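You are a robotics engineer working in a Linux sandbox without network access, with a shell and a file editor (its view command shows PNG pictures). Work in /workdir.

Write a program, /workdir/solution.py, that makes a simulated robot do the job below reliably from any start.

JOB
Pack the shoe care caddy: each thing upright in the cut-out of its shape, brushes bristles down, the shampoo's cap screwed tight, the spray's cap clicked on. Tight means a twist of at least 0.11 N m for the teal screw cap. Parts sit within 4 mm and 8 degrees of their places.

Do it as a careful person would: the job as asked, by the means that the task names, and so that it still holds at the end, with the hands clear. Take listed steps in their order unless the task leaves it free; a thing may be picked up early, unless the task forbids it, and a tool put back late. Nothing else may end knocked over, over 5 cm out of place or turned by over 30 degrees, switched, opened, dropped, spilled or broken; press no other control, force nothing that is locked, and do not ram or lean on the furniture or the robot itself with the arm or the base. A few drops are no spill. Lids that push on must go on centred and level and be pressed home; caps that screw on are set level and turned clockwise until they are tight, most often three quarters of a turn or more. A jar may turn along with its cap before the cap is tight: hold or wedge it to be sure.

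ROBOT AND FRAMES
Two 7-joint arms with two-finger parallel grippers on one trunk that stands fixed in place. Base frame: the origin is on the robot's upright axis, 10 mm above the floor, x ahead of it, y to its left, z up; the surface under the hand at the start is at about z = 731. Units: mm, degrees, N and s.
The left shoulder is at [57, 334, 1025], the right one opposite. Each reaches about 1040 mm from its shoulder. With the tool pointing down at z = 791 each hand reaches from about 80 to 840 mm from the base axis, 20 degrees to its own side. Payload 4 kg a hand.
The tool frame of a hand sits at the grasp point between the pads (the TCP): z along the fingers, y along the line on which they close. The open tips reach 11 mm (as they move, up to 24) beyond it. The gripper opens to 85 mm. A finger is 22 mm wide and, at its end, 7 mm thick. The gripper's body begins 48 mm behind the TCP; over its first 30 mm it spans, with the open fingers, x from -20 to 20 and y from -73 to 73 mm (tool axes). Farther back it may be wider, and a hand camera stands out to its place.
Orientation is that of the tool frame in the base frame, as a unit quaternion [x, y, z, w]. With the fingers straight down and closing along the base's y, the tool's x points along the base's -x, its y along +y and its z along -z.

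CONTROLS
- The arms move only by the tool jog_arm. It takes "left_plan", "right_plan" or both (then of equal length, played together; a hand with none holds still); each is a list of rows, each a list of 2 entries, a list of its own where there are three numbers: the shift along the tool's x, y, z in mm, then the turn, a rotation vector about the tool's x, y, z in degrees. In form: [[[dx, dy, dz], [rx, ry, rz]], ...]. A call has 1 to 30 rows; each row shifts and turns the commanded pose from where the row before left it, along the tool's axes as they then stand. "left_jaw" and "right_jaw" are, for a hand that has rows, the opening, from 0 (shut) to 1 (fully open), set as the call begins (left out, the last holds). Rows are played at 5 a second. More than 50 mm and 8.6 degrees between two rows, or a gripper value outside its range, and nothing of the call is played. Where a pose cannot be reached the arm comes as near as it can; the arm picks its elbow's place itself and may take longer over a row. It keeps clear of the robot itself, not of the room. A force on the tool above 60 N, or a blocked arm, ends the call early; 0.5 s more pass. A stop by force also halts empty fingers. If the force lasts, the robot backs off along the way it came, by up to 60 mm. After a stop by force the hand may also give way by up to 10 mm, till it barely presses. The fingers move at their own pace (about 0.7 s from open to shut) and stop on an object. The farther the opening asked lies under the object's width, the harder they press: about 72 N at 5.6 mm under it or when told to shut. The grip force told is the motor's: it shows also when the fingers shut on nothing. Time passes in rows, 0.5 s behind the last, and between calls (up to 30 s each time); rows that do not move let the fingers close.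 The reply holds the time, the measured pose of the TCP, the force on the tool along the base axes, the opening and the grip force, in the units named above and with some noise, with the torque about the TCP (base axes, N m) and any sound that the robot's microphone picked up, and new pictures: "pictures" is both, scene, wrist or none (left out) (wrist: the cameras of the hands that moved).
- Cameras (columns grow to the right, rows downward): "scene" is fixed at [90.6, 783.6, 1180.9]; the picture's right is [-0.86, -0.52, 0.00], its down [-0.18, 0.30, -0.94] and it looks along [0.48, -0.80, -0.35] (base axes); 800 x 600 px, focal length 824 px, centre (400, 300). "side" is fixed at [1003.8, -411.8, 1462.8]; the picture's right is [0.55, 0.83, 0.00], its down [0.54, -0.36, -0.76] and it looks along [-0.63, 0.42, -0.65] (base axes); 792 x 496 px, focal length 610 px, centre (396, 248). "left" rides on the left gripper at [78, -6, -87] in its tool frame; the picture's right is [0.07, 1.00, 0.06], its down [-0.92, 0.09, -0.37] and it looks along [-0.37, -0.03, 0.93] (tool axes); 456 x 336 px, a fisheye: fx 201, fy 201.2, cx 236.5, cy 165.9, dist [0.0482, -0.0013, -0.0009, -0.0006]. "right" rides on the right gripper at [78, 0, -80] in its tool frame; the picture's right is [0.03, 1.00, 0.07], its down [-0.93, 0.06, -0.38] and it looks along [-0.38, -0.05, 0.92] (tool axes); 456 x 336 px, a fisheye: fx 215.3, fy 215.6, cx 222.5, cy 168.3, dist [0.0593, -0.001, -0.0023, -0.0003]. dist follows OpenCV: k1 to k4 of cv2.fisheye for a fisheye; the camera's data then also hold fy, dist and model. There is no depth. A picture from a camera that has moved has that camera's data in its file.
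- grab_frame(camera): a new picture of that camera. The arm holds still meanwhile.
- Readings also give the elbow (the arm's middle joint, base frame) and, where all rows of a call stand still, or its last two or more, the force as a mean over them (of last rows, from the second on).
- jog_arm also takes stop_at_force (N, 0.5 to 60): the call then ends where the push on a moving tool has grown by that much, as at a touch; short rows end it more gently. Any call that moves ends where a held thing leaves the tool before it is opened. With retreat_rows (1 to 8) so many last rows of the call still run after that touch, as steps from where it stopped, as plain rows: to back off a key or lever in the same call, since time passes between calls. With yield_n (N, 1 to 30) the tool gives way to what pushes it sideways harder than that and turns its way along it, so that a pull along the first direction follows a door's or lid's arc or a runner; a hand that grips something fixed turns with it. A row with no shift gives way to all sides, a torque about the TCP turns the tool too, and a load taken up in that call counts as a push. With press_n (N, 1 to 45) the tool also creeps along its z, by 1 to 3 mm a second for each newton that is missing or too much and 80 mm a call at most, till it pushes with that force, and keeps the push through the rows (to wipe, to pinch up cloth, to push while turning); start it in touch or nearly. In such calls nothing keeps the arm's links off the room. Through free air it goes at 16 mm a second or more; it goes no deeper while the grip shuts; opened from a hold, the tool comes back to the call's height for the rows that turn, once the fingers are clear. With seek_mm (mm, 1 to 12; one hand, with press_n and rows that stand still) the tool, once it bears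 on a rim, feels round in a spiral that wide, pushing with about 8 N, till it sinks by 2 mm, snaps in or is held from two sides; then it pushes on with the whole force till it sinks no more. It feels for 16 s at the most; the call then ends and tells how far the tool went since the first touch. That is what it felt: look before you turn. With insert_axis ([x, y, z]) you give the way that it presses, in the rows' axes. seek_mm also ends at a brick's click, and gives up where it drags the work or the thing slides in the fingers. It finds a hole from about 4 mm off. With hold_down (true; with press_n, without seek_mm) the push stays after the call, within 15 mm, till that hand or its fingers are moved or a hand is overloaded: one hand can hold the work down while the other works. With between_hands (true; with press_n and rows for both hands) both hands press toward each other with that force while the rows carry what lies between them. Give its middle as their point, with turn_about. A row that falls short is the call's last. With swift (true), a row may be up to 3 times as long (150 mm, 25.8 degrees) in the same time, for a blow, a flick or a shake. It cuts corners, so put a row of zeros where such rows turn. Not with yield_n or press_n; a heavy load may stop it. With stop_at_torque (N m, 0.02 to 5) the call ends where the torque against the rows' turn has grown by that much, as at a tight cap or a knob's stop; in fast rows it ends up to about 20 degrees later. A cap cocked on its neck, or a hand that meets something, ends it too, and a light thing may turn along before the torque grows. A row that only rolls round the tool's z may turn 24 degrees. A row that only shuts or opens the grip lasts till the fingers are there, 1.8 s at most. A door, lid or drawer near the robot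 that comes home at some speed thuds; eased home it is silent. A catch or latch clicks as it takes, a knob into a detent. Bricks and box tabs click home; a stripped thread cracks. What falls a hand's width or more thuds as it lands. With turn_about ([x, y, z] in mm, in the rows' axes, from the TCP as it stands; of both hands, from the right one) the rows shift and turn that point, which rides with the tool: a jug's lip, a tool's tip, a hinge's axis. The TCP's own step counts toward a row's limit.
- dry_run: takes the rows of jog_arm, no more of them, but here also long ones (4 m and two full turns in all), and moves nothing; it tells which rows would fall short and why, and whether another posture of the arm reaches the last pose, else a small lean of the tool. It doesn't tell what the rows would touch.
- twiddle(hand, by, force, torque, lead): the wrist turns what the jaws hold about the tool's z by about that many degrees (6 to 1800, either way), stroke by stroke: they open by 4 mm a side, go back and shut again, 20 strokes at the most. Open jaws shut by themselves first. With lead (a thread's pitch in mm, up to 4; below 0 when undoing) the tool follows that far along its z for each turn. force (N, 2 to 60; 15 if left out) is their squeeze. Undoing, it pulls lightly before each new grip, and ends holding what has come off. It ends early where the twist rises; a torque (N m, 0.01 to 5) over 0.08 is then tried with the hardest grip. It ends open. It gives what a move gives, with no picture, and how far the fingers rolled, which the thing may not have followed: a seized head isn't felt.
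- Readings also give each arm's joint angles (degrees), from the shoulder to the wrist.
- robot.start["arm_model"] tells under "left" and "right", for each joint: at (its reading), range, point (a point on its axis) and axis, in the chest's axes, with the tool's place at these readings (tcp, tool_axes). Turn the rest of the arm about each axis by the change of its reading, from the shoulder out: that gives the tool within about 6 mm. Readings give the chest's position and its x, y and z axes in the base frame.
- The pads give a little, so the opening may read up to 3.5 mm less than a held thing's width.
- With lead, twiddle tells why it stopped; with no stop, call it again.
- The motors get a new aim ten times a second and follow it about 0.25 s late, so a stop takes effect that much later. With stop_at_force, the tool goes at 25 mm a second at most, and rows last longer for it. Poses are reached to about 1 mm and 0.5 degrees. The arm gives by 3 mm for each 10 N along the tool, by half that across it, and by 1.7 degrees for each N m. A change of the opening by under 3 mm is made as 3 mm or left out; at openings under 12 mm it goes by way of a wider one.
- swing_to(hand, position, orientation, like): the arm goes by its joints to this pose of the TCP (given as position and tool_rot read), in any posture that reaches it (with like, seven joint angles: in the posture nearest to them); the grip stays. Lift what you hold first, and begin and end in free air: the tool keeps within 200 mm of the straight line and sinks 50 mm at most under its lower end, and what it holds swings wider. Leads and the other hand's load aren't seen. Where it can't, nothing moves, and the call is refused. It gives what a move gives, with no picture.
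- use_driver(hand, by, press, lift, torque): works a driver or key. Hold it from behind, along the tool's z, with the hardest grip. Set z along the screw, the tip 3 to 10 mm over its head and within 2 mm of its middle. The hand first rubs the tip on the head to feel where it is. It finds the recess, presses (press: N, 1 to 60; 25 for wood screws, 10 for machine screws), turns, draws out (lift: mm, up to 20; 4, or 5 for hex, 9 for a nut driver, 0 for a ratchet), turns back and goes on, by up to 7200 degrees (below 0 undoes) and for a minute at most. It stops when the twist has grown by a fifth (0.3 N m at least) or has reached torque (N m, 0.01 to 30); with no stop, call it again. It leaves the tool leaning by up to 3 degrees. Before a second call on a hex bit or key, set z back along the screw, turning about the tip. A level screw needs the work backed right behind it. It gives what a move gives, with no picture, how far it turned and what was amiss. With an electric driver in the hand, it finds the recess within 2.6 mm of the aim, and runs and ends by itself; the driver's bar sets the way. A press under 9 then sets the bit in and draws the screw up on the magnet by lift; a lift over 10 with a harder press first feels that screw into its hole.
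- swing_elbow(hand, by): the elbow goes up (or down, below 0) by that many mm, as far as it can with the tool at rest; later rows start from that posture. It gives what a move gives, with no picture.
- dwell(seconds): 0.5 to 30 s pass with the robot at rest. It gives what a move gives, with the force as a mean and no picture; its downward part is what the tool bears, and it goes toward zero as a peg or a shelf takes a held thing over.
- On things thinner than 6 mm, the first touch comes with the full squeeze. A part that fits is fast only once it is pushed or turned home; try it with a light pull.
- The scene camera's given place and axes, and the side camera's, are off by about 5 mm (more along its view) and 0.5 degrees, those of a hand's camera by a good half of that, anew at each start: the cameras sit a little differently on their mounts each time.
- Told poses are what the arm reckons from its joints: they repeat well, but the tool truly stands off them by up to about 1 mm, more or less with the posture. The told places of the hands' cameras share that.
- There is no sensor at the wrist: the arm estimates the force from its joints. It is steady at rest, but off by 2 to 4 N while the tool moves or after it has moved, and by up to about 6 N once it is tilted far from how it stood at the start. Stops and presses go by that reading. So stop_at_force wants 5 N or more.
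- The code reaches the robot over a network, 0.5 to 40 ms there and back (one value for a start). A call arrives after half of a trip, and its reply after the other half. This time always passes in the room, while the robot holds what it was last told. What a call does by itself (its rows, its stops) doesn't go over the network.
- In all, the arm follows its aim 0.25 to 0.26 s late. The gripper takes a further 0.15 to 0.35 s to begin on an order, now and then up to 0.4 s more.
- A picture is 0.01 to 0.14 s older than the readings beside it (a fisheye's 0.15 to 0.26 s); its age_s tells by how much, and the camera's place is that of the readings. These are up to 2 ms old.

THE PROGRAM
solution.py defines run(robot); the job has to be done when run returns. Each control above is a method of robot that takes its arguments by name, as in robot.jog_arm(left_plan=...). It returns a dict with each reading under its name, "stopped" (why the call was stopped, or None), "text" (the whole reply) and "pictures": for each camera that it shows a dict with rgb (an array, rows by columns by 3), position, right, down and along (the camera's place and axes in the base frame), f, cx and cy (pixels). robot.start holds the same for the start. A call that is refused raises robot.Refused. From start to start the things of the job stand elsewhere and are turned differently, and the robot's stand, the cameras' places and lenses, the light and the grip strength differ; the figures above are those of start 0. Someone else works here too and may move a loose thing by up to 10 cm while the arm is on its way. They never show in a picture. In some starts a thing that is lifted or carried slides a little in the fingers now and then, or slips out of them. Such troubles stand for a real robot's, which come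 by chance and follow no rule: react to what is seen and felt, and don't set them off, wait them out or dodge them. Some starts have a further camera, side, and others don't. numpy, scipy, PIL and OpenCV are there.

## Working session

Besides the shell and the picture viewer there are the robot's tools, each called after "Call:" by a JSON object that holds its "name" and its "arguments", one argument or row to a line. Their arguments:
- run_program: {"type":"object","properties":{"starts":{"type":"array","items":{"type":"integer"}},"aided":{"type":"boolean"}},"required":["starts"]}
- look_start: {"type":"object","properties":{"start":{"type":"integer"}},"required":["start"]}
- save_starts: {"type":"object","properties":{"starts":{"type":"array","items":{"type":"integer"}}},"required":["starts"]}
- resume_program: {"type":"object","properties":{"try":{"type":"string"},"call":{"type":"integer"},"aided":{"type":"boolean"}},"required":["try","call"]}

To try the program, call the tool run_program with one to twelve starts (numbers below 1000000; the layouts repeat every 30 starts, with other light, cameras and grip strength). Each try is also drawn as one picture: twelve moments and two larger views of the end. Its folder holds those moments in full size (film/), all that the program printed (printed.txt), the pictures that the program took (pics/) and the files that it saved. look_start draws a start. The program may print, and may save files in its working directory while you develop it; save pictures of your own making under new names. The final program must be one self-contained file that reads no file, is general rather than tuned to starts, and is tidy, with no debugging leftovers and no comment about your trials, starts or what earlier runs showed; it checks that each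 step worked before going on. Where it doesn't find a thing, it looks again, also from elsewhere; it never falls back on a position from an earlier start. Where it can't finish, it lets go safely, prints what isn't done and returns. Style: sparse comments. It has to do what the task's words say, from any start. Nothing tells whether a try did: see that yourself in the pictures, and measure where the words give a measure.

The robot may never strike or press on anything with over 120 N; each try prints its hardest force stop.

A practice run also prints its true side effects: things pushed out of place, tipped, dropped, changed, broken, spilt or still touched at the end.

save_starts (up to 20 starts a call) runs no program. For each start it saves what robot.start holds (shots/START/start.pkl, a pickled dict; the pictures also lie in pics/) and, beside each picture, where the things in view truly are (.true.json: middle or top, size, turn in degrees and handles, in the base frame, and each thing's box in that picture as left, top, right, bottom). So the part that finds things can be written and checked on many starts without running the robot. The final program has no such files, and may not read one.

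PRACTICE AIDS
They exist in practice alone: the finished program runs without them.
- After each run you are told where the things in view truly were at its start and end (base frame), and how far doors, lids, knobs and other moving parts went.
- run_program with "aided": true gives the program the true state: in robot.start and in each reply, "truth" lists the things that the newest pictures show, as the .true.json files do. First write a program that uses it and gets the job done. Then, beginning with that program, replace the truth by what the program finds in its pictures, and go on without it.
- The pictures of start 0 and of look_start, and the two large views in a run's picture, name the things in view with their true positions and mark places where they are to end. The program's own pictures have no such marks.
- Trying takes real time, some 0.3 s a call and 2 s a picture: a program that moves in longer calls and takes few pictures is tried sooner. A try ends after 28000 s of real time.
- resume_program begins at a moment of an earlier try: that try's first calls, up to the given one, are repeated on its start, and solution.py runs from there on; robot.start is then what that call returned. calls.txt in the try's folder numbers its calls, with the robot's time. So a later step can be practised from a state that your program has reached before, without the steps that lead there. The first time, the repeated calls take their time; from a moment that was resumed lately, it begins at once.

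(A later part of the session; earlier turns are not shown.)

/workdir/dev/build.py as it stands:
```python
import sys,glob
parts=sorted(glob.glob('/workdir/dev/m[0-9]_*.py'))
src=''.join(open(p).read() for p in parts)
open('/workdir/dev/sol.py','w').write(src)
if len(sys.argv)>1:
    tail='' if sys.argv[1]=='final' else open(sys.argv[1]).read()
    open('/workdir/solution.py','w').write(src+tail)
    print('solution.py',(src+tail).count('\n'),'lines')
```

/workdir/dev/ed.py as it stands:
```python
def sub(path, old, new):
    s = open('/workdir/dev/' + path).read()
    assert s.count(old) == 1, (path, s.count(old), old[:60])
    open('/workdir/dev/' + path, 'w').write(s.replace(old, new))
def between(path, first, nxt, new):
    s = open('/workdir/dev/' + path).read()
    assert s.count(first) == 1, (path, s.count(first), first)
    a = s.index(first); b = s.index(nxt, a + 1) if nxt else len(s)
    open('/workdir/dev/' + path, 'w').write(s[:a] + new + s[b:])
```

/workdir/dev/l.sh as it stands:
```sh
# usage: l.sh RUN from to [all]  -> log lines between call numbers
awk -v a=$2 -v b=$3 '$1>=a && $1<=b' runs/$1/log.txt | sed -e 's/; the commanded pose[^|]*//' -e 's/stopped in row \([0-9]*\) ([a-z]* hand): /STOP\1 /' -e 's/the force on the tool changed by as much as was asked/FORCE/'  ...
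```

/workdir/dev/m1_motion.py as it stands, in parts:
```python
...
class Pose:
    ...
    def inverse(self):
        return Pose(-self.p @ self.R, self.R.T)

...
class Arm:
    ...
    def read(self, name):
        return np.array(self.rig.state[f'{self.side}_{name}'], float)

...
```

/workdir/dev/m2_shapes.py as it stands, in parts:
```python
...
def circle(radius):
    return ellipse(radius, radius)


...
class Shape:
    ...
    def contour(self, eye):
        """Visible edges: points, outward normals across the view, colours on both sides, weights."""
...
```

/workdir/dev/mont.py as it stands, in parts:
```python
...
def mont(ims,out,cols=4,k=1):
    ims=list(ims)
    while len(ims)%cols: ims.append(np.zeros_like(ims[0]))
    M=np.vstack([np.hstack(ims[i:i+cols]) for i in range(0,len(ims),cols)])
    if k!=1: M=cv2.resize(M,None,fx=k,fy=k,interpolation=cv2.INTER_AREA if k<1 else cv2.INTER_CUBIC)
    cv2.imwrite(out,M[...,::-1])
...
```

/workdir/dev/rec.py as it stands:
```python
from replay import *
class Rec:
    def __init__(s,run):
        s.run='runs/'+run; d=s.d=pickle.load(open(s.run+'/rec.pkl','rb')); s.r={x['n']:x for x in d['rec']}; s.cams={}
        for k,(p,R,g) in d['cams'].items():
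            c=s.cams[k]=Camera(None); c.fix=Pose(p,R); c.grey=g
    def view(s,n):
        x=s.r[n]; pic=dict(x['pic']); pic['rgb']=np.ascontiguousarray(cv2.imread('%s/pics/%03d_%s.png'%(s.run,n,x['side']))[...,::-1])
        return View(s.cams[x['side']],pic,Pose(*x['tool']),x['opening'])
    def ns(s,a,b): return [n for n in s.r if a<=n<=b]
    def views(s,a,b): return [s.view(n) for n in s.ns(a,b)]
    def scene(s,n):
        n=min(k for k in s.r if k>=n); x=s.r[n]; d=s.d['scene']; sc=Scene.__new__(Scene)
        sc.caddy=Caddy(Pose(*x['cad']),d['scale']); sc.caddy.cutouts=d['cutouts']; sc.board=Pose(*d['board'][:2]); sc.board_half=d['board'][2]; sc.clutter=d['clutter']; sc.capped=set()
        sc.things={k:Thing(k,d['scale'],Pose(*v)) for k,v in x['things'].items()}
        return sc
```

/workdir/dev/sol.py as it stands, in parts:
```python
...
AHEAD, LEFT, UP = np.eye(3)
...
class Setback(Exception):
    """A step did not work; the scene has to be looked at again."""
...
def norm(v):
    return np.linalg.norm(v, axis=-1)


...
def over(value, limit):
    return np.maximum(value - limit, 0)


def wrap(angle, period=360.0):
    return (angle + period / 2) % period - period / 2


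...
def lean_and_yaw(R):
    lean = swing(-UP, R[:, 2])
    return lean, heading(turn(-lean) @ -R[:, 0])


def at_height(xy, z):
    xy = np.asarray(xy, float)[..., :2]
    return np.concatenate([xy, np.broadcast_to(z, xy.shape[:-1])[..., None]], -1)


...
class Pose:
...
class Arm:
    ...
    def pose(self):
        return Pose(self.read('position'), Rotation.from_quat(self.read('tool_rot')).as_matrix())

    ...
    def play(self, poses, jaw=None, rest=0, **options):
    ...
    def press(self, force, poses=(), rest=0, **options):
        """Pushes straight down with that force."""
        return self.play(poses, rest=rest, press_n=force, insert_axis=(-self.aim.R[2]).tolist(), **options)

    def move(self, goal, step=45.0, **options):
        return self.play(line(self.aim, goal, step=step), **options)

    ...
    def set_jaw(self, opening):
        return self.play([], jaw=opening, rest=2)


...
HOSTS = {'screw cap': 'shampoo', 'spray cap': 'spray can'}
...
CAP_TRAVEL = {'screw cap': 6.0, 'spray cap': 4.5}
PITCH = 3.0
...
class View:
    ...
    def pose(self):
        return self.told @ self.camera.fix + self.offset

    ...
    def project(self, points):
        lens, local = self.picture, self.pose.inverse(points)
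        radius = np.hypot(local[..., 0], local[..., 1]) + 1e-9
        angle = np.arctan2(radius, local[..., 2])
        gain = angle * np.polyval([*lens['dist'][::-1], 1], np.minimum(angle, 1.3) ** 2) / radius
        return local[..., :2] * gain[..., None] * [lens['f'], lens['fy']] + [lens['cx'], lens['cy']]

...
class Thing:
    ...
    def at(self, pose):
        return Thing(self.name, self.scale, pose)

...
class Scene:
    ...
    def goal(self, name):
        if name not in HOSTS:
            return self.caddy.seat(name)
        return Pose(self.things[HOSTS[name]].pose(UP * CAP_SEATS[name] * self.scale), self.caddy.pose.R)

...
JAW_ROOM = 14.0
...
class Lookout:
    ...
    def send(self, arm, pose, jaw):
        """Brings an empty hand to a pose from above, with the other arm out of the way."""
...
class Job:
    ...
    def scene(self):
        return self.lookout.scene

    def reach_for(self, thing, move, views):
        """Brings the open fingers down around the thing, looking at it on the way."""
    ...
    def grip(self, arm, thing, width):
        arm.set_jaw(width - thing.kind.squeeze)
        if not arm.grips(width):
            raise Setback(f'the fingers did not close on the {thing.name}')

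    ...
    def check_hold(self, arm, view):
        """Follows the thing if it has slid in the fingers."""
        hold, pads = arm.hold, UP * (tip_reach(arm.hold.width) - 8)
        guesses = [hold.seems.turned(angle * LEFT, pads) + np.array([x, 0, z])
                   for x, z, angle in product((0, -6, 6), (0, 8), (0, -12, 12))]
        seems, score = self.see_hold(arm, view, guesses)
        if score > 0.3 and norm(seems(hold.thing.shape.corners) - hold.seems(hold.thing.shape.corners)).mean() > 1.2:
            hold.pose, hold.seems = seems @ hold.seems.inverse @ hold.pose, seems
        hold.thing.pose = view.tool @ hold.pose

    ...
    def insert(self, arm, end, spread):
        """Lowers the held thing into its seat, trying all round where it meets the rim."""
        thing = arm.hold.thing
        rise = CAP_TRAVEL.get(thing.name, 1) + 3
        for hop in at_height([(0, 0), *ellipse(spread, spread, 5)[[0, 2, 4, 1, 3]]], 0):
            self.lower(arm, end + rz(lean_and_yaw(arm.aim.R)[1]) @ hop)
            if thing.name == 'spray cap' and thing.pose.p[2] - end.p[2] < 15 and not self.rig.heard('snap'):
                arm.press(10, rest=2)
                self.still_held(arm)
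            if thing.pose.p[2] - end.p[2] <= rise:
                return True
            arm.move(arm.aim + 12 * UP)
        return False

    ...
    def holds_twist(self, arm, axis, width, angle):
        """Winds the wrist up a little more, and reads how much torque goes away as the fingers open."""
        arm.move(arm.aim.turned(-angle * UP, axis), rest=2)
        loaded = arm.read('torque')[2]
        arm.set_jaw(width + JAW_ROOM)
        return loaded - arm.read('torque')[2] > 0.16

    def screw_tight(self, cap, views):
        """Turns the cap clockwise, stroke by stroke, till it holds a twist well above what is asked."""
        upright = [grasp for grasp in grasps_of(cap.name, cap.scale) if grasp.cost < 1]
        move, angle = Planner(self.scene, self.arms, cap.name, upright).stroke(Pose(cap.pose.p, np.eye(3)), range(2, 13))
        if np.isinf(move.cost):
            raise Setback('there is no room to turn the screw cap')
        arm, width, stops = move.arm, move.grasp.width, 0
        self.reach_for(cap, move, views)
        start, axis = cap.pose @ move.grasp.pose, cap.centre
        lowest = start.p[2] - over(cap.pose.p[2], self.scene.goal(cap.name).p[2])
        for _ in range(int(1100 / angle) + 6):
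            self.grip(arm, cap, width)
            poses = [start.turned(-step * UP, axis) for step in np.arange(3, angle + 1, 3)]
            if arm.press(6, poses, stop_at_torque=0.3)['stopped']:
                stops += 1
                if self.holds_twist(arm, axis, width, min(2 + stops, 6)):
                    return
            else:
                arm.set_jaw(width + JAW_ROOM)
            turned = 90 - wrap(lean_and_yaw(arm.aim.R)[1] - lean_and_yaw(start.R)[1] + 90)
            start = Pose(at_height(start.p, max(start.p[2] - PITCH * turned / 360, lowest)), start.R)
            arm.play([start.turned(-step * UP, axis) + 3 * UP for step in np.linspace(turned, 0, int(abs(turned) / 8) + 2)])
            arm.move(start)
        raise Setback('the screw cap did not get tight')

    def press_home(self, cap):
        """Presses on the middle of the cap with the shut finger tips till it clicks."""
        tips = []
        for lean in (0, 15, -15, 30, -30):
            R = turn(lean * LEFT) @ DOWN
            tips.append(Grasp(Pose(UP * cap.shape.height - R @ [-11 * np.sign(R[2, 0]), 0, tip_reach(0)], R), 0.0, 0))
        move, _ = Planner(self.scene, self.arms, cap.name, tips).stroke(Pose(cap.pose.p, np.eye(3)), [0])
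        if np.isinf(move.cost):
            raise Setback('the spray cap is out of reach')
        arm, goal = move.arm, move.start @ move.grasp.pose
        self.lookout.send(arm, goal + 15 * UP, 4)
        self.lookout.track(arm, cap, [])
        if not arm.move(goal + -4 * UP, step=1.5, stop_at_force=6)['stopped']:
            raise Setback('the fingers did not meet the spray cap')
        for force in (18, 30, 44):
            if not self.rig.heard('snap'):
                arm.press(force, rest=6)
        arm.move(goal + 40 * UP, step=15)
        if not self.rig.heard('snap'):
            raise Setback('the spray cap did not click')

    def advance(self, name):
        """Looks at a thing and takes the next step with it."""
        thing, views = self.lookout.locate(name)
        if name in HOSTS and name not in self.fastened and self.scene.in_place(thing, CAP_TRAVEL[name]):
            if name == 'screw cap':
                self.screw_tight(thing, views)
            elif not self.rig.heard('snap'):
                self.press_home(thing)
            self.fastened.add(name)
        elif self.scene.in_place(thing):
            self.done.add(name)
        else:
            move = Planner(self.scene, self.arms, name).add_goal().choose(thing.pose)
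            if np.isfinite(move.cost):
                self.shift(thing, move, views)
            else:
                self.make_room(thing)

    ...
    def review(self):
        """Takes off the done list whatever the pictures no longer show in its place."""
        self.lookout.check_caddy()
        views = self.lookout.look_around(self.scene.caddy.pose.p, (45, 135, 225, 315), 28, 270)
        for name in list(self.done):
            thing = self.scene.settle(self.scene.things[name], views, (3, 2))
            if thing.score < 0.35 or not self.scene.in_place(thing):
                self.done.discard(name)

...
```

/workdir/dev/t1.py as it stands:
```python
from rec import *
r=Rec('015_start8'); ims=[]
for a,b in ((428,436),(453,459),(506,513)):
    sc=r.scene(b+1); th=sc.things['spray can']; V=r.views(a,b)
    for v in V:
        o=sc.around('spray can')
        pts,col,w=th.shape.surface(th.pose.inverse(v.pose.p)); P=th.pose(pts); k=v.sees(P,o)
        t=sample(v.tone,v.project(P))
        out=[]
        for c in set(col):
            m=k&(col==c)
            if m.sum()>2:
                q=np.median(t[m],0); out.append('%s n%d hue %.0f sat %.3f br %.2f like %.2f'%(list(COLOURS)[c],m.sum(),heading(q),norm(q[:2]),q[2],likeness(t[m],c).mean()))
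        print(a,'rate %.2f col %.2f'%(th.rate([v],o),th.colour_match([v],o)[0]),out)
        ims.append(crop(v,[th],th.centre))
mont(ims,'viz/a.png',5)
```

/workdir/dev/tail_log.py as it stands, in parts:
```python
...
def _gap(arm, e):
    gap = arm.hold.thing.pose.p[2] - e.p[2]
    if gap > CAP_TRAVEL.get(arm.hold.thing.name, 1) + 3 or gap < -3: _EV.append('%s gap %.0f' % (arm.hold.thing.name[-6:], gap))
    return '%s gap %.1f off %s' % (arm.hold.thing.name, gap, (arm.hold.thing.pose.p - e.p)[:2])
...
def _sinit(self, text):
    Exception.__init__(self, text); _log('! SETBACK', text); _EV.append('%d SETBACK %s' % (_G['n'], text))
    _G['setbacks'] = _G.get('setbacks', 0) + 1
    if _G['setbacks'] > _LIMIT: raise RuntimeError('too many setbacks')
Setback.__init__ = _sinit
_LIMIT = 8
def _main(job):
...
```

```bash
cd /workdir && python - <<'EOF'
s=open('dev/rec.py').read()
s=s.replace("s.cams={}\n","s.cams={}\n        s.files=dict(zip(s.r,sorted((f for f in glob.glob(s.run+'/pics/*.png') if '/000_' not in f),key=lambda f:int(os.path.basename(f).split('_')[0]))))\n")
s=s.replace("'%s/pics/%03d_%s.png'%(s.run,n,x['side'])","s.files[n]")
open('dev/rec.py','w').write(s)
EOF
python dev/t1.py
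```

```text
428 rate 0.58 col 0.88 ['white n3 hue 49 sat 0.018 br 1.75 like 1.00', 'steel n28 hue 18 sat 0.009 br 1.12 like 0.88', 'blue n63 hue -120 sat 0.170 br 0.58 like 0.79']
428 rate 0.54 col 0.73 ['white n4 hue 50 sat 0.026 br 1.28 like 1.00', 'steel n29 hue 21 sat 0.011 br 1.30 like 0.91', 'blue n58 hue -116 sat 0.100 br 0.64 like 0.41']
428 rate 0.54 col 0.67 ['white n3 hue 52 sat 0.020 br 1.06 like 1.00', 'steel n28 hue 9 sat 0.008 br 1.14 like 0.91', 'blue n39 hue -111 sat 0.054 br 0.85 like 0.03']
453 rate 0.64 col 0.85 ['white n4 hue 48 sat 0.016 br 1.83 like 1.00', 'steel n30 hue 41 sat 0.012 br 1.23 like 0.97', 'blue n48 hue -120 sat 0.116 br 0.62 like 0.58']
453 rate 0.51 col 0.54 ['white n4 hue 53 sat 0.016 br 1.08 like 0.93', 'steel n25 hue 39 sat 0.013 br 0.91 like 0.96', 'blue n55 hue -120 sat 0.059 br 0.43 like 0.07']
453 rate 0.56 col 0.61 ['white n4 hue 58 sat 0.015 br 1.28 like 0.99', 'steel n27 hue 44 sat 0.014 br 1.09 like 0.93', 'blue n54 hue -122 sat 0.061 br 0.45 like 0.14']
506 rate 0.27 col 0.72 ['blue n46 hue -121 sat 0.131 br 0.56 like 0.66']
506 rate 0.26 col 0.33 ['steel n3 hue -99 sat 0.007 br 0.62 like 0.82', 'blue n61 hue -122 sat 0.067 br 0.64 like 0.31']
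506 rate 0.20 col 0.27 ['steel n3 hue -117 sat 0.032 br 0.70 like 0.38', 'blue n65 hue -121 sat 0.070 br 0.40 like 0.21']
506 rate 0.18 col 0.26 ['blue n55 hue -120 sat 0.083 br 0.43 like 0.19']
```

View /workdir/viz/a.png

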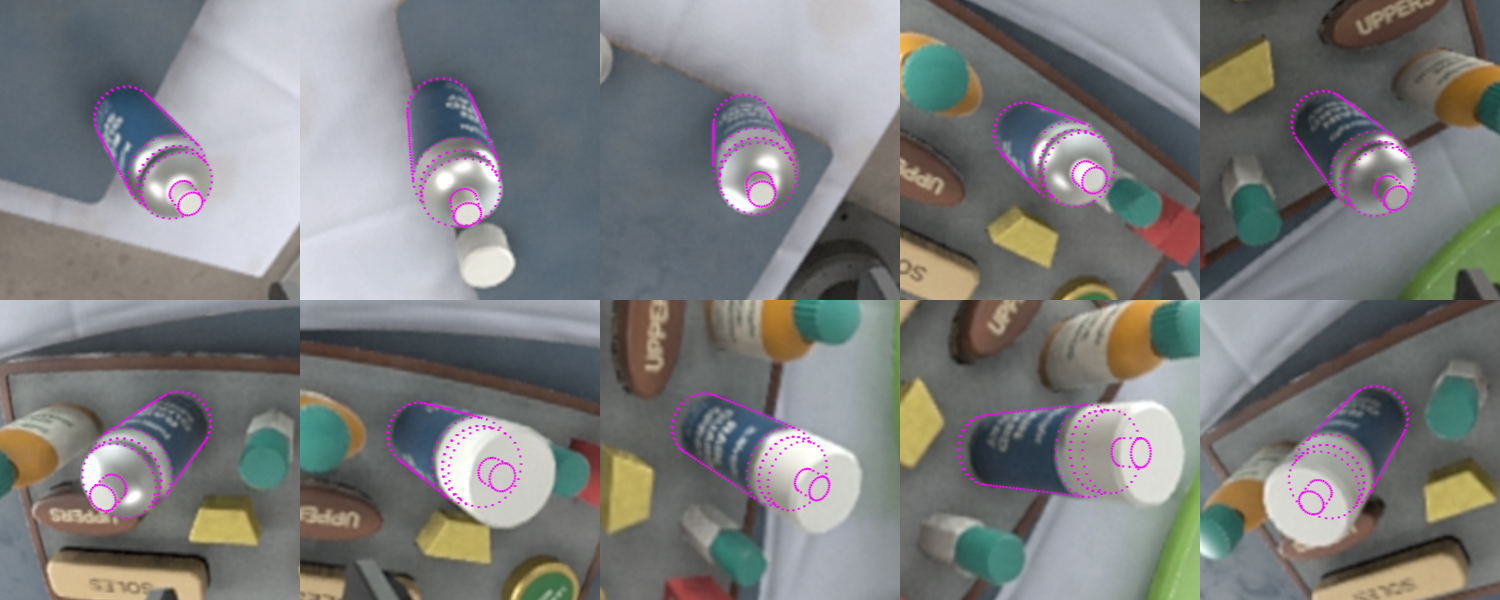

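```bash
cd /workdir/dev && python - <<'EOF'
from ed import *
sub('m6_task.py', '''        if score > 0.3 and norm(seems(hold.thing.shape.corners) - hold.seems(hold.thing.shape.corners)).mean() > 1.2:
''', '''        now, before = (view.project(hold.thing.at(view.tool @ pose).corners) for pose in (seems, hold.seems))
        if score > 0.3 and norm(now - before).mean() > 2:
''')
sub('m6_task.py', "rise = CAP_TRAVEL.get(thing.name, 1) + 3", "rise = CAP_TRAVEL.get(thing.name, 3) + 3")
sub('tail_log.py', "CAP_TRAVEL.get(arm.hold.thing.name, 1)", "CAP_TRAVEL.get(arm.hold.thing.name, 0)")
between('m6_task.py', '''        arm, width, stops = move.arm''', '    def press_home', '''        arm, width, stops = move.arm, move.grasp.width, 0
        self.reach_for(cap, move, views)
        start, axis = cap.pose @ move.grasp.pose, cap.centre
        travel = over(cap.pose.p[2], self.scene.goal(cap.name).p[2])

        def thread(turned):
            return start.turned(-turned * UP, axis) + -UP * min(PITCH * turned / 360, travel)

        for _ in range(int(1100 / angle) + 6):
            self.grip(arm, cap, width)
            if arm.play([thread(step) + -0.6 * UP for step in range(3, angle + 1, 3)], stop_at_torque=0.3)['stopped']:
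                stops += 1
                if self.holds_twist(arm, axis, width, min(1.8 + 0.8 * stops, 6)):
                    return
            else:
                stops = 0
                arm.set_jaw(width + JAW_ROOM)
            turned = 90 - wrap(lean_and_yaw(arm.aim.R)[1] - lean_and_yaw(start.R)[1] + 90)
            sunk = start.p[2] - thread(turned).p[2]
            start, travel = start + -sunk * UP, travel - sunk
            arm.play([start.turned(-step * UP, axis) for step in np.linspace(turned, 0, int(abs(turned) / 8) + 2)])
        raise Setback('the screw cap did not get tight')

''')
sub('m6_task.py', "self.lookout.send(arm, goal + 15 * UP, 4)", "self.lookout.send(arm, goal + 15 * UP, 0)")
sub('m6_task.py', '''                arm.press(force, rest=6)
''', '''                # The arm gives sideways under the load, so each push first steers back to the middle.
                arm.press(force, [Pose(at_height(goal.p, arm.aim.p[2]), goal.R)], rest=5)
''')
sub('m6_task.py', "for force in (18, 30, 44):", "for force in (14, 22, 30, 38, 44):")
sub('m6_task.py', '''        for name in list(self.done):
            thing = self.scene.settle''', '''        for name in self.done - {HOSTS[cap] for cap in self.scene.capped}:
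            thing = self.scene.settle''')
sub('m6_task.py', '''        """Takes off the done list whatever the pictures no longer show in its place."""''', '''        """Takes off the done list whatever is no longer seen in its place; a cap vouches for what it sits on."""''')
sub('m6_task.py', '''            self.done.add(name)
        else:
''', '''            self.done.add(name)
        elif name in self.scene.capped and norm(thing.pose.p - self.scene.goal(name).p) > 20:
            self.scene.capped.remove(name)
            self.done.remove(HOSTS[name])
        else:
''')
sub('tail_log.py', "_LIMIT = 8", "_LIMIT = 5")
sub('tail_log.py', "_G.get('setbacks', 0) + 1", "_G.get('setbacks', 0) + 1 + 2 * ('not found' in text)")
EOF
cd .. && python dev/build.py dev/tail_log.py && python -m pyflakes dev/sol.py
```

```text
solution.py 1918 lines
python3.13: No module named pyflakes
```

Call:
{"name": "run_program", "arguments": {
  "starts": [17,19,1,6],
  "aided": true
}}

```text
start 17: the program ran to its end; ended at 1403 s after 1022 calls; force stops 0; side effects: kit shampoo is still touched; picture: runs/016_start17/film.png
truly, at the start (base frame, mm): shoe care caddy middle [685.0, 20.0, 772.0], turned 178.0 degrees; shoe shampoo bottle middle [697.0, 232.0, 809.0], turned -15.0 degrees; rain guard spray can middle [746.0, -326.0, 817.0], turned 28.0 degrees; whitener stick middle [743.0, 196.0, 798.0], turned -19.0 degrees; red lace packet middle [489.0, -403.0, 787.0], turned 6.0 degrees; long sole brush middle [615.0, -382.0, 776.0], turned 42.0 degrees; oval soft brush middle [703.0, 331.0, 776.0], turned -116.0 degrees; yellow suede eraser middle [488.0, -190.0, 775.0], turned -90.0 degrees; leather wax tin middle [437.0, 25.0, 773.0], turned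 -158.0 degrees; teal screw cap middle [606.0, 284.0, 767.0], turned 93.0 degrees; white spray cap middle [422.0, -149.0, 773.0], turned -68.0 degrees; care kit work board middle [596.0, -8.0, 751.0], turned -91.0 degrees; red brush pot middle [736.0, 591.0, 787.0], turned 89.0 degrees
truly, at the end (base frame, mm): shoe care caddy middle [686.0, 20.0, 772.0], turned 178.0 degrees; shoe shampoo bottle middle [786.0, -37.0, 848.0], turned -2.0 degrees; rain guard spray can middle [747.0, -326.0, 817.0], turned 28.0 degrees; whitener stick middle [641.0, -32.0, 810.0], turned -3.0 degrees; red lace packet middle [580.0, -31.0, 799.0], turned -92.0 degrees; long sole brush middle [749.0, 74.0, 789.0], turned 178.0 degrees; oval soft brush middle [766.0, 18.0, 789.0], turned 178.0 degrees; yellow suede eraser middle [671.0, 24.0, 788.0], turned 178.0 degrees; leather wax tin middle [592.0, 62.0, 786.0], turned -159.0 degrees; teal screw cap middle [606.0, 284.0, 767.0], turned 93.0 degrees; white spray cap middle [422.0, -149.0, 773.0], turned -68.0 degrees; white left trainer tongue middle [959.0, -75.0, 899.0], turned to 45.8 degrees (shut 0.0, open 150.0); care kit work board middle [596.0, -8.0, 751.0], turned -91.0 degrees; white left trainer middle [992.0, -80.0, 832.0], turned -176.0 degrees; green wash tray middle [1123.0, 47.0, 768.0], turned 89.0 degrees; olive towel middle [1021.0, -347.0, 787.0], its own corners [[845.0, -433.0, 777.0], [829.0, -280.0, 758.0], [856.0, -283.0, 786.0], [839.0, -432.0, 789.0]], 16% lying open
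truly, parts that move: dish soap flip lid turns from 0 (shut) to 150 (open) degrees: 88 at the start, 88 to 88 on the way, 88 at the end; white left trainer tongue turns from 0 (shut) to 150 (open) degrees: 45.8 at the start, 45.8 to 45.8 on the way, 45.8 at the end
 gap 5 | hampoo gap 13 | hampoo gap 13 | hampoo gap 13 | hampoo gap 13 | hampoo gap 14 | hampoo gap 13 | hampoo gap 13 | hampoo gap 13 | hampoo gap 13 | hampoo gap 13 | hampoo gap 13 | hampoo gap 13 | hampoo gap 13 | hampoo gap 14 | hampoo gap 13 | hampoo gap 15 | hampoo gap 14 | hampoo gap 13 | hampoo gap 13 | hampoo gap 13 | hampoo gap 14 | hampoo gap 15 | hampoo gap 14 | hampoo gap 15 | 638 SETBACK the shampoo did not go into its place | hampoo gap 4 | hampoo gap 13 | hampoo gap 13 | hampoo gap 12 | hampoo gap 14 | hampoo gap 13 | hampoo gap 13 | hampoo gap 13 | hampoo gap 12 | hampoo gap 13 | hampoo gap 13 | hampoo gap 13 | hampoo gap 13 | hampoo gap 13 | hampoo gap 13 | hampoo gap 12 | hampoo gap 14 | hampoo gap 14 | hampoo gap 13 | hampoo gap 13 | hampoo gap 12 | hampoo gap 14 | hampoo gap 13 | hampoo gap 14 | hampoo gap 13 | 766 SETBACK the shampoo did not go into its place | hampoo gap 4 | hampoo gap 12 | hampoo gap 13 | hampoo gap 12 | hampoo gap 13 | hampoo gap 12 | hampoo gap 12 | hampoo gap 12 | hampoo gap 12 | hampoo gap 13 | hampoo gap 13 | hampoo gap 13 | hampoo gap 12 | hampoo gap 12 | hampoo gap 13 | hampoo gap 12 | hampoo gap 12 | hampoo gap 13 | hampoo gap 12 | hampoo gap 13 | hampoo gap 12 | hampoo gap 13 | hampoo gap 13 | hampoo gap 13 | hampoo gap 13 | 894 SETBACK the shampoo did not go into its place | hampoo gap 4 | hampoo gap 13 | hampoo gap 13 | hampoo gap 13 | hampoo gap 13 | hampoo gap 13 | hampoo gap 13 | hampoo gap 13 | hampoo gap 13 | hampoo gap 13 | hampoo gap 13 | hampoo gap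 13 | hampoo gap 13 | hampoo gap 12 | hampoo gap 13 | hampoo gap 12 | hampoo gap 13 | hampoo gap 13 | hampoo gap 12 | hampoo gap 12 | hampoo gap 12 | hampoo gap 13 | hampoo gap 13 | hampoo gap 12 | hampoo gap 13 | 1022 SETBACK the shampoo did not go into its place | (*arguments)
    ~~~~^^^^^^^^^^^^
  File "solution.py", line 1869, in g
    r = f(self, *a, **k)
  File "solution.py", line 1763, in advance
    self.shift(thing, move, views)
    ~~~~~~~~~~^^^^^^^^^^^^^^^^^^^^
  File "solution.py", line 1670, in shift
    self.deliver(move.arm)
    ~~~~~~~~~~~~^^^^^^^^^^
  File "solution.py", line 1648, in deliver
    raise Setback(f'the {thing.name} did not go into its place')
          ~~~~~~~^^^^^^^^^^^^^^^^^^^^^^^^^^^^^^^^^^^^^^^^^^^^^^^
  File "solution.py", line 1901, in _sinit
    if _G['setbacks'] > _LIMIT: raise RuntimeError('too many setbacks')
                                ^^^^^^^^^^^^^^^^^^^^^^^^^^^^^^^^^^^^^^^
RuntimeError: too many setbacks

start 19: the program ran to its end; ended at 1714 s after 920 calls; force stops 0; side effects: none; picture: runs/016_start19/film.png
truly, at the start (base frame, mm): shoe care caddy middle [581.0, -143.0, 728.0], turned 22.0 degrees; shoe shampoo bottle middle [370.0, 104.0, 763.0], turned 147.0 degrees; rain guard spray can middle [457.0, -573.0, 722.0], turned -177.0 degrees; whitener stick middle [712.0, 151.0, 715.0], turned 87.0 degrees; red lace packet middle [468.0, -413.0, 742.0], turned -59.0 degrees; long sole brush middle [632.0, -390.0, 732.0], turned -96.0 degrees; oval soft brush middle [502.0, 227.0, 732.0], turned -14.0 degrees; yellow suede eraser middle [405.0, -411.0, 731.0], turned -179.0 degrees; leather wax tin middle [320.0, -35.0, 727.0], turned 0.0 degrees; teal screw cap middle [347.0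, -132.0, 724.0], turned -178.0 degrees; white spray cap middle [676.0, -269.0, 729.0], turned -133.0 degrees; care kit work board middle [501.0, -106.0, 709.0], turned -87.0 degrees; dish soap flip lid middle [753.0, 371.0, 959.0], turned to 88.0 degrees (shut 0.0, open 150.0)
truly, at the end (base frame, mm): shoe care caddy middle [582.0, -148.0, 728.0], turned 21.0 degrees; shoe shampoo bottle middle [480.0, -132.0, 775.0], turned -162.0 degrees; rain guard spray can middle [548.0, -106.0, 782.0], turned 116.0 degrees; whitener stick middle [602.0, -85.0, 764.0], turned -160.0 degrees; red lace packet middle [655.0, -65.0, 754.0], turned 21.0 degrees; long sole brush middle [547.0, -217.0, 744.0], turned 21.0 degrees; oval soft brush middle [512.0, -175.0, 744.0], turned 21.0 degrees; yellow suede eraser middle [596.0, -146.0, 743.0], turned 21.0 degrees; leather wax tin middle [678.0, -150.0, 741.0], turned 122.0 degrees; teal screw cap middle [480.0, -132.0, 821.0], turned -174.0 degrees; white spray cap middle [548.0, -106.0, 830.0], turned -115.0 degrees; red brush pot middle [577.0, 449.0, 742.0], turned 115.0 degrees; green brush pot middle [660.0, 372.0, 742.0], turned 120.0 degrees
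truly, parts that move: dish soap flip lid turns from 0 (shut) to 150 (open) degrees: 88 at the start, 88 to 88 on the way, 88 at the end; white left trainer tongue turns from 0 (shut) to 150 (open) degrees: 45.9 at the start, 45.9 to 45.9 on the way, 45.9 at the end; water sprayer trigger turns from 0 (shut) to 24 (open) degrees: -0 at the start, -0 to -0 on the way, -0 at the end
calls 920 t 1714 real 1659 cpu 77 | stopped in row 20 (right hand): the held thing left the tool | 190 SETBACK the eraser slipped out of the fingers | recover caddy True | hampoo gap 5 | twist 0.33 | ay can gap -3 | ay can gap 7 | ay can gap 7 | ay can gap 7 | ay can gap 7 | ay can gap 7 | ay can gap 7 | ay can gap 13 | ay can gap 16 | ay can gap 7 | ay can gap 17 | ay can gap 7 | ay can gap 7 | ay can gap 13 | ay can gap 6 | ay can gap 16 | ay can gap 6 | ay can gap 15 | ay can gap 6 | 756 SETBACK the spray can did not go into its place | ay can gap -8 | press home | heard: snap | The caddy is packed and both caps are on.

start 1: the program ran to its end; ended at 1148 s after 589 calls; force stops 0; side effects: none; picture: runs/016_start1/film.png
truly, at the start (base frame, mm): shoe care caddy middle [592.0, -13.0, 680.0], turned 31.0 degrees; shoe shampoo bottle middle [739.0, 212.0, 679.0], turned 55.0 degrees; rain guard spray can middle [367.0, -381.0, 720.0], turned -105.0 degrees; whitener stick middle [485.0, 287.0, 703.0], turned 158.0 degrees; red lace packet middle [558.0, -239.0, 693.0], turned -10.0 degrees; long sole brush middle [403.0, -229.0, 684.0], turned 52.0 degrees; oval soft brush middle [621.0, 272.0, 684.0], turned 128.0 degrees; yellow suede eraser middle [536.0, -298.0, 683.0], turned -150.0 degrees; leather wax tin middle [396.0, 70.0, 681.0], turned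 -1.0 degrees; teal screw cap middle [446.0, 184.0, 675.0], turned -113.0 degrees; white spray cap middle [553.0, -398.0, 681.0], turned -11.0 degrees; dish soap flip lid middle [787.0, 404.0, 900.0], turned to 88.0 degrees (shut 0.0, open 150.0); white left trainer tongue middle [837.0, -131.0, 791.0], turned to 45.9 degrees (shut 0.0, open 150.0); care kit work board middle [516.0, -60.0, 661.0], turned -93.0 degrees; green brush pot middle [687.0, 362.0, 697.0], turned 116.0 degrees; red brush pot middle [641.0, 464.0, 697.0], turned 72.0 degrees
truly, at the end (base frame, mm): shoe care caddy middle [591.0, -14.0, 680.0], turned 29.0 degrees; shoe shampoo bottle middle [494.0, -13.0, 724.0], turned -154.0 degrees; rain guard spray can middle [554.0, 20.0, 731.0], turned -91.0 degrees; whitener stick middle [602.0, 47.0, 714.0], turned 149.0 degrees; red lace packet middle [649.0, 73.0, 704.0], turned 29.0 degrees; long sole brush middle [567.0, -84.0, 695.0], turned 29.0 degrees; oval soft brush middle [528.0, -48.0, 695.0], turned -151.0 degrees; yellow suede eraser middle [605.0, -11.0, 694.0], turned 29.0 degrees; leather wax tin middle [682.0, -3.0, 692.0], turned -152.0 degrees; teal screw cap middle [494.0, -13.0, 768.0], turned -117.0 degrees; white spray cap middle [554.0, 20.0, 776.0], turned -18.0 degrees; red brush pot middle [641.0, 464.0, 697.0], turned 72.0 degrees; dish soap flip lid middle [787.0, 404.0, 900.0], turned to 88.0 degrees (shut 0.0, open 150.0); green brush pot middle [687.0, 362.0, 697.0], turned 116.0 degrees; dish soap bottle middle [806.0, 397.0, 769.0], turned 162.0 degrees
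truly, parts that move: dish soap flip lid turns from 0 (shut) to 150 (open) degrees: 88 at the start, 88 to 88 on the way, 88 at the end; white left trainer tongue turns from 0 (shut) to 150 (open) degrees: 45.9 at the start, 45.9 to 45.9 on the way, 45.9 at the end
calls 589 t 1148 real 1104 cpu 45 |  brush gap 3 |  brush gap 11 |  brush gap 13 | 209 SETBACK the wax tin is no longer where it was | stopped in row 7 (left hand): the held thing left the tool;  | 266 SETBACK the whitener stick slipped out of the fingers | packet gap 3 | twist 0.69 | press home | heard: snap | The caddy is packed and both caps are on.

start 6: the program ran to its end; ended at 1103 s after 563 calls; force stops 0; side effects: none; picture: runs/016_start6/film.png
truly, at the start (base frame, mm): shoe care caddy middle [562.0, 41.0, 768.0], turned 11.0 degrees; shoe shampoo bottle middle [640.0, 408.0, 805.0], turned -74.0 degrees; rain guard spray can middle [706.0, -190.0, 813.0], turned -38.0 degrees; whitener stick middle [677.0, 244.0, 794.0], turned 52.0 degrees; red lace packet middle [592.0, -390.0, 759.0], turned -90.0 degrees; long sole brush middle [679.0, -267.0, 772.0], turned -30.0 degrees; oval soft brush middle [347.0, 309.0, 772.0], turned 14.0 degrees; yellow suede eraser middle [404.0, -255.0, 771.0], turned -160.0 degrees; leather wax tin middle [412.0, -184.0, 770.0], turned -96.0 degrees; teal screw cap middle [497.0, 406.0, 763.0], turned 108.0 degrees; white spray cap middle [369.0, -56.0, 769.0], turned 34.0 degrees; green brush pot middle [657.0, 556.0, 788.0], turned 86.0 degrees; care kit work board middle [530.0, 56.0, 748.0], turned -84.0 degrees; dish soap bottle middle [776.0, 599.0, 877.0], turned -176.0 degrees; red brush pot middle [595.0, 662.0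, 788.0], turned 96.0 degrees; yellow soap tub middle [838.0, 450.0, 786.0], turned 125.0 degrees
truly, at the end (base frame, mm): shoe care caddy middle [562.0, 41.0, 768.0], turned 11.0 degrees; shoe shampoo bottle middle [459.0, 74.0, 818.0], turned 9.0 degrees; rain guard spray can middle [534.0, 89.0, 825.0], turned 2.0 degrees; whitener stick middle [594.0, 102.0, 806.0], turned 71.0 degrees; red lace packet middle [653.0, 113.0, 795.0], turned -169.0 degrees; long sole brush middle [512.0, -26.0, 785.0], turned 12.0 degrees; oval soft brush middle [483.0, 24.0, 785.0], turned 11.0 degrees; yellow suede eraser middle [577.0, 39.0, 784.0], turned 11.0 degrees; leather wax tin middle [662.0, 20.0, 782.0], turned -25.0 degrees; teal screw cap middle [459.0, 74.0, 866.0], turned 102.0 degrees; white spray cap middle [534.0, 89.0, 876.0], turned 30.0 degrees; red brush pot middle [595.0, 662.0, 788.0], turned 96.0 degrees; green brush pot middle [657.0, 556.0, 788.0], turned 86.0 degrees; dish soap bottle middle [776.0, 599.0, 877.0], turned -176.0 degrees
truly, parts that move: white left trainer tongue turns from 0 (shut) to 150 (open) degrees: 45.8 at the start, 45.8 to 45.8 on the way, 45.8 at the end; dish soap flip lid turns from 0 (shut) to 150 (open) degrees: 88 at the start, 88 to 88 on the way, 88 at the end
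calls 563 t 1103 real 1074 cpu 39 | stopped in row 2 (left hand): the held thing left the tool;  | 108 SETBACK the fingers did not close on the oval brush | stopped in row 2 (left hand): the held thing left the tool;  | 125 SETBACK the fingers did not close on the oval brush | stopped in row 2 (left hand): the held thing left the tool;  | 142 SETBACK the fingers did not close on the oval brush | twist 0.01 | twist 0.97 | press home | 528 SETBACK the fingers did not meet the spray cap | press home | heard: snap | The caddy is packed and both caps are on.
```

```bash
cd /workdir; grep -n "SETBACK\|=== shampoo" runs/016_start17/log.txt | cut -c1-120 | head -12; sh dev/l.sh 016_start17 290 420 | grep -v "< track\|< refit 1.00\|< refit 0.9\|STOP.* FORCE" | cut -c1-200 | head -36
```

```text
326: 237  459.6 > advance === shampoo
358: 260  492.9 > advance === shampoo
525: 382  639.9 ! SETBACK the shampoo did not go into its place
535: 389  649.2 > advance === shampoo
701: 510  795.6 ! SETBACK the shampoo did not go into its place
711: 517  803.8 > advance === shampoo
877: 638  952.2 ! SETBACK the shampoo did not go into its place
887: 645  960.7 > advance === shampoo
1053: 766 1107.8 ! SETBACK the shampoo did not go into its place
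1063: 773 1117.0 > advance === shampoo
1229: 894 1258.3 ! SETBACK the shampoo did not go into its place
1239: 901 1266.7 > advance === shampoo
 291 538.8 < lower shampoo gap 11.6 off [-0.11 -0.45]
 295 543.0 < lower shampoo gap 11.9 off [-0.45 0.94]
 299 547.1 < lower shampoo gap 11.9 off [ 0.26 -0.94]
 303 551.6 < lower shampoo gap 11.3 off [-0.36 0.86]
 304 552.3 < insert False gap 11.3
 306 553.7 < see_hold 0.84 vs pose [-1.95 0.17 -1.18] [ 0.2 -0.9 0.1] vs seems [-1.73 0.02 -0.91] [-0. -0.9 -0. ] err [-3.6 0.1 0. ] tilt 14 yaw -0.1
 309 558.0 < lower shampoo gap 11.7 off [-0.15 0.4 ]
 313 562.1 < lower shampoo gap 11.5 off [0.05 0.38]
 317 566.2 < lower shampoo gap 12.6 off [-0.05 1.35]
 321 570.7 < lower shampoo gap 12.2 off [ 0.72 -1.03]
 325 574.6 < lower shampoo gap 12.0 off [-0.3 1.66]
 329 580.0 < lower shampoo gap 12.5 off [ 0.01 -0.92]
 330 581.5 < insert False gap 12.5
 332 583.6 < see_hold 0.84 vs pose [-1.97 0.18 -1.21] [ 0.2 -0.9 0.1] vs seems [-1.76 0.04 -0.94] [-0. -0.9 -0. ] err [-4.2 0.2 -0.4] tilt 14 yaw -0.1
 332 583.6 < refit 0.88 n 1 [684.33 19.58 785.64] yaw 178.08
 335 587.8 < lower shampoo gap 11.4 off [1.06 0.68]
 339 592.1 < lower shampoo gap 11.4 off [-0.39 0.46]
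 343 597.1 < lower shampoo gap 10.8 off [-0.1 -0.58]
 347 601.4 < lower shampoo gap 11.4 off [-0.41 2.45]
 351 605.4 < lower shampoo gap 11.6 off [ 0.35 -1.12]
 355 609.7 < lower shampoo gap 11.0 off [0.17 1.09]
 356 610.4 < insert False gap 11.0
 358 612.5 < see_hold 0.85 vs pose [-1.7 0.12 -0.96] [ 0.1 -0.8 0.1] vs seems [-1.48 -0.02 -0.69] [-0.1 -0.8 -0.1] err [-4.2 -0.1 -0.1] tilt 14 yaw 0.4
 358 612.5 < refit 0.89 n 1 [684.87 19.98 785.22] yaw 178.09
 361 616.8 < lower shampoo gap 11.8 off [0.1 0.2]
 365 620.9 < lower shampoo gap 11.6 off [ 1.15 -0.11]
 369 624.8 < lower shampoo gap 12.3 off [-1.15 0.9 ]
 373 629.5 < lower shampoo gap 13.4 off [ 0.92 -0.32]
 377 633.7 < lower shampoo gap 11.9 off [0.45 2.37]
 381 638.5 < lower shampoo gap 12.2 off [-0.31 -1.35]
 382 639.9 < insert False gap 12.2
 382 639.9 ! SETBACK the shampoo did not go into its place
 384 642.3 < see_hold 0.84 vs pose [-1.25 0.13 -1.51] [ 0.1 -0.6 0.1] vs seems [-1.04 -0.01 -1.24] [-0.1 -0.6 0. ] err [-3.9 1.9 -0.9] tilt 14 yaw 0.7
 387 645.7 < lower shampoo gap 3.6 off [-0.51 0.21]
 389 649.2 > advance === shampoo
 395 664.4 < examine shampoo at [ 711.9 -173.4 809.9] tilt 0 sc 0.76 | err [-0.1 -0.4 0.9] tilt 0 yaw 0.2 belief 0.76 
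```

```bash
cd /workdir && sh dev/l.sh 016_start17 245 287 all | grep -v "< track\|< refit 1.00\|< refit 0.9\|jaw: 1.0" | cut -c1-200 | head -40; cat > dev/t1.py <<'EOF'
from rec import *
r=Rec(sys.argv[1]); ims=[]
for n in r.ns(int(sys.argv[2]),int(sys.argv[3])):
    x=r.r[n]
    if not x['hold']: continue
    v=r.view(n); sc=r.scene(n); th=sc.things[x['hold'][0]].at(v.tool@Pose(*x['hold'][1:]))
    im=cv2.resize(v.picture['rgb'],None,fx=1,fy=1)
    for q in v.project(th.pose(th.shape.contour(th.pose.inverse(v.pose.p))[0])): cv2.circle(im,tuple((q*16).round().astype(int)),8,(255,0,255),-1,cv2.LINE_AA,4)
    cv2.putText(im,str(n),(5,20),0,0.6,(255,255,0),2); ims.append(im)
mont(ims[:9],'viz/a.png',3)
EOF
python dev/t1.py 016_start17 240 335
```

```text
 245 478.1 . jog_a l 7 {left_jaw: 0.53} [697.3 231.6 931.1] yaw 165.6 [0. 0.] F [-1. 0.9 1.2] T [-0.07 -0.19 0.06] w 45.3 0.0 
 247 479.0 . jog_a l 2 {} [697.9 231.4 892.5] yaw 165.6 [-0. 0.] F [-1.2 -0.6 0.3] T [ 0.17 -0.04 -0.05] w 45.3 0.0 
 249 482.0 . jog_a l 12 {stop_at_force: 7} [697.7 230.7 838.5] yaw 165.2 [0. 0.] F [-1.4 1.2 3. ] T [-0.17 -0.14 0.08] w 45.3 0.0 
 251 482.7 . jog_a l 1 {stop_at_force: 7} [697.2 231.7 838.7] yaw 165.5 [-0. -0.] F [-0.3 0.6 2.2] T [ 0.03 -0.09 0.08] w 45.3 0.1 
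 252 484.7 . jog_a l 2 {left_jaw: 0.28} [698.1 231.1 839.1] yaw 165.5 [-0. -0.] F [0.1 1. 1.9] T [-0.01 -0.07 0.01] w 29.7 39.2 
 253 484.7 < see_hold 0.76 vs pose [-1.75 -0.13 0.58] [ 0.3 -0.9 0. ] vs seems [-1.75 -0.13 0.58] [ 0.3 -0.9 0. ] err [0.5 0.1 0.9] tilt 0 yaw 0.5
 254 486.5 . jog_a l 6 {} [583.4 197.5 852. ] yaw 179.9 [-0. -0.] F [-0.5 0.9 0.7] T [-0.1 -0.06 0.04] w 29.7 39.4 
 255 486.5 < see_hold 0.77 vs pose [-2.01 -0.08 0.98] [ 0.4 -0.7 0. ] vs seems [-0.26 0.05 0.4 ] [0.1 0.2 0. ] err [0.8 0.4 0.8] tilt 0 yaw -0.1
 256 487.4 . jog_a l 1 {stop_at_force: 6} [582.6 198. 848. ] yaw 179.9 [-0. -0.] F [0.4 0.7 0.1] T [-0.02 0.04 0.21] w 29.7 39.7 
 257 488.1 . jog_a l 1 {stop_at_force: 6} [583.2 197.6 844.7] yaw 179.9 [-0. -0.] F [-0.6 -0.3 0.4] T [ 0.09 -0.08 0.14] w 29.7 39.6 
 258 490.0 ! jog_a l 10 {stop_at_force: 6} [583.7 197.8 838.9] yaw 179.9 [-0. -0.] F [-3.1 2.8 1.2] T [-0.34 -0.24 0.18] w 29.7 38.9 STOP7 FORCE
 258 490.0 < lower shampoo gap 0.1 off [ 0.57 -0.36]
 259 491.3 . jog_a l 2 {left_jaw: 0.51} [583.7 197.8 838.9] yaw 179.9 [-0. -0.] F [-2.9 3. 1.5] T [-0.34 -0.24 0.22] w 44.1 0.0 
 260 492.9 . jog_a l 5 {} [582.5 197.6 952.1] yaw -179.7 [-0. -0.] F [-1.9 -0.4 -1.5] T [ 0.09 -0.22 -0.12] w 44.1 0.0 
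 260 492.9 > advance === shampoo
 266 506.1 < examine shampoo at [582.8 197.3 809.6] tilt 0 sc 0.77 | err [-0.2 -0.7 0.6] tilt 0 yaw -0.3 belief 0.77 
 266 506.1 > reach_for right cost 4.1 w 30.7 grasp [ 4. 0. 80.] lean 15/15 end [778. -37. 770.]
 267 509.3 . jog_a l 13 {} [ 429.6 520.9 1049.9] yaw 179.8 [-0. 0.] F [-1.2 0.2 1.9] T [ 0.07 -0.17 0.02] w 85.2 0.1 
 268 514.6 . jog_a r 20 {right_jaw: 0.53} [578.1 197.4 933.3] yaw 179.7 [ -0. -15.] F [-0.1 0.1 -1.5] T [-0.13 0.07 -0.06] w 45.3 0.1 
 270 515.7 . jog_a r 2 {} [578.9 197. 893.7] yaw 179.7 [ -0. -15.] F [-0.8 0.5 0. ] T [-0.05 0.07 0.04] w 45.3 0.0 
 272 518.9 . jog_a r 13 {stop_at_force: 7} [579.4 196.9 837.9] yaw 179.7 [ -0. -15.] F [-0.7 0.3 0.9] T [-0.16 0.12 -0.14] w 45.3 0.1 
 274 519.6 . jog_a r 1 {stop_at_force: 7} [578.5 197.3 838.1] yaw -179.9 [ -0. -15.] F [-0.9 0. -0.8] T [-0.1 -0.05 0.01] w 45.3 0.0 
 275 521.6 . jog_a r 2 {right_jaw: 0.28} [578.4 197.4 838.4] yaw -179.9 [ -0. -15.] F [-0.9 0.1 -0.9] T [-0.09 -0.09 0.07] w 29.7 40.4 
 276 521.6 < see_hold 0.73 vs pose [-0.28 0.15 -0.21] [0.2 0. 0.1] vs seems [-0.28 0.15 -0.21] [0.2 0. 0.1] err [-0.2 0.3 0.8] tilt 0 yaw 0.1
 277 524.5 . jog_a r 11 {} [773.3 -37.2 878.6] yaw 178.3 [ -1. -16.] F [-1.2 -0.1 -2.5] T [-0.03 -0.14 0. ] w 29.7 39.6 
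 278 524.5 < see_hold 0.81 vs pose [-15.78 0.14 -6.38] [ 0.1 -13.8 0. ] vs seems [-15.5 -0.01 -6.17] [ -0.1 -13.9 -0.1] err [-0.2 -0.4 -0. ] tilt 0 yaw 0.2
 278 524.5 < refit 0.80 n 1 [684.38 20. 784.37] yaw 178.12
 279 526.5 . jog_a r 5 {} [771.4 -37.3 878.5] yaw 177.7 [ -1. -29.] F [-0.1 0.5 -2.1] T [-0.11 -0.07 0.04] w 29.7 39.9 
 280 526.5 < see_hold 0.84 vs pose [-1.88 0.09 -0.98] [ 0.1 -0.8 0.1] vs seems [-1.66 -0.06 -0.71] [-0.1 -0.8 -0.1] err [-4.5 0.6 -1. ] tilt 14 yaw 0.8
 280 526.5 < refit 0.88 n 1 [684.4 19.87 785.37] yaw 178.05
 281 527.4 . jog_a r 1 {stop_at_force: 6} [770.7 -36.6 873.4] yaw 178.2 [ -1. -29.] F [-0.1 0.6 -1.4] T [-0.06 0.19 -0.02] w 29.7 40.2 
 282 528.1 . jog_a r 1 {stop_at_force: 6} [771.7 -37.2 870. ] yaw 178.2 [ -1. -29.] F [-0.2 0.1 -1.4] T [0.11 0.22 0.06] w 29.7 40.3 
 283 530.5 ! jog_a r 19 {stop_at_force: 6} [771.6 -37.1 862.3] yaw 178.2 [ -1. -29.] F [0.5 0.6 0.6] T [-0.04 0.23 -0.15] w 29.7 40.0 STOP10 FORCE
 283 530.5 < lower shampoo gap 11.8 off [0.76 0.21]
 284 531.4 . jog_a r 1 {} [771.5 -37.4 873.8] yaw 178.2 [ -1. -29.] F [-0.8 -0.2 -2.6] T [ 0.12 -0.07 -0.1 ] w 29.7 39.6 
 285 532.1 . jog_a r 1 {stop_at_force: 6} [772.7 -36.6 869.9] yaw 177.8 [ -1. -29.] F [-2. -0.2 -2.2] T [ 0.08 -0.29 0.14] w 29.7 39.8 
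 286 532.8 . jog_a r 1 {stop_at_force: 6} [772.6 -37.3 866.6] yaw 177.8 [ -1. -29.] F [-1.5 0.8 -1.1] T [-0.05 -0.07 -0.23] w 29.7 40.4 
 287 534.7 ! jog_a r 16 {stop_at_force: 6} [772.7 -36.9 862.5] yaw 177.7 [ -1. -29.] F [-1.6 0.6 0.6] T [-0.32 -0.29 -0.02] w 29.7 40.1 STOP7 FORCE
 287 534.7 < lower shampoo gap 12.0 off [0.56 0.24]
```

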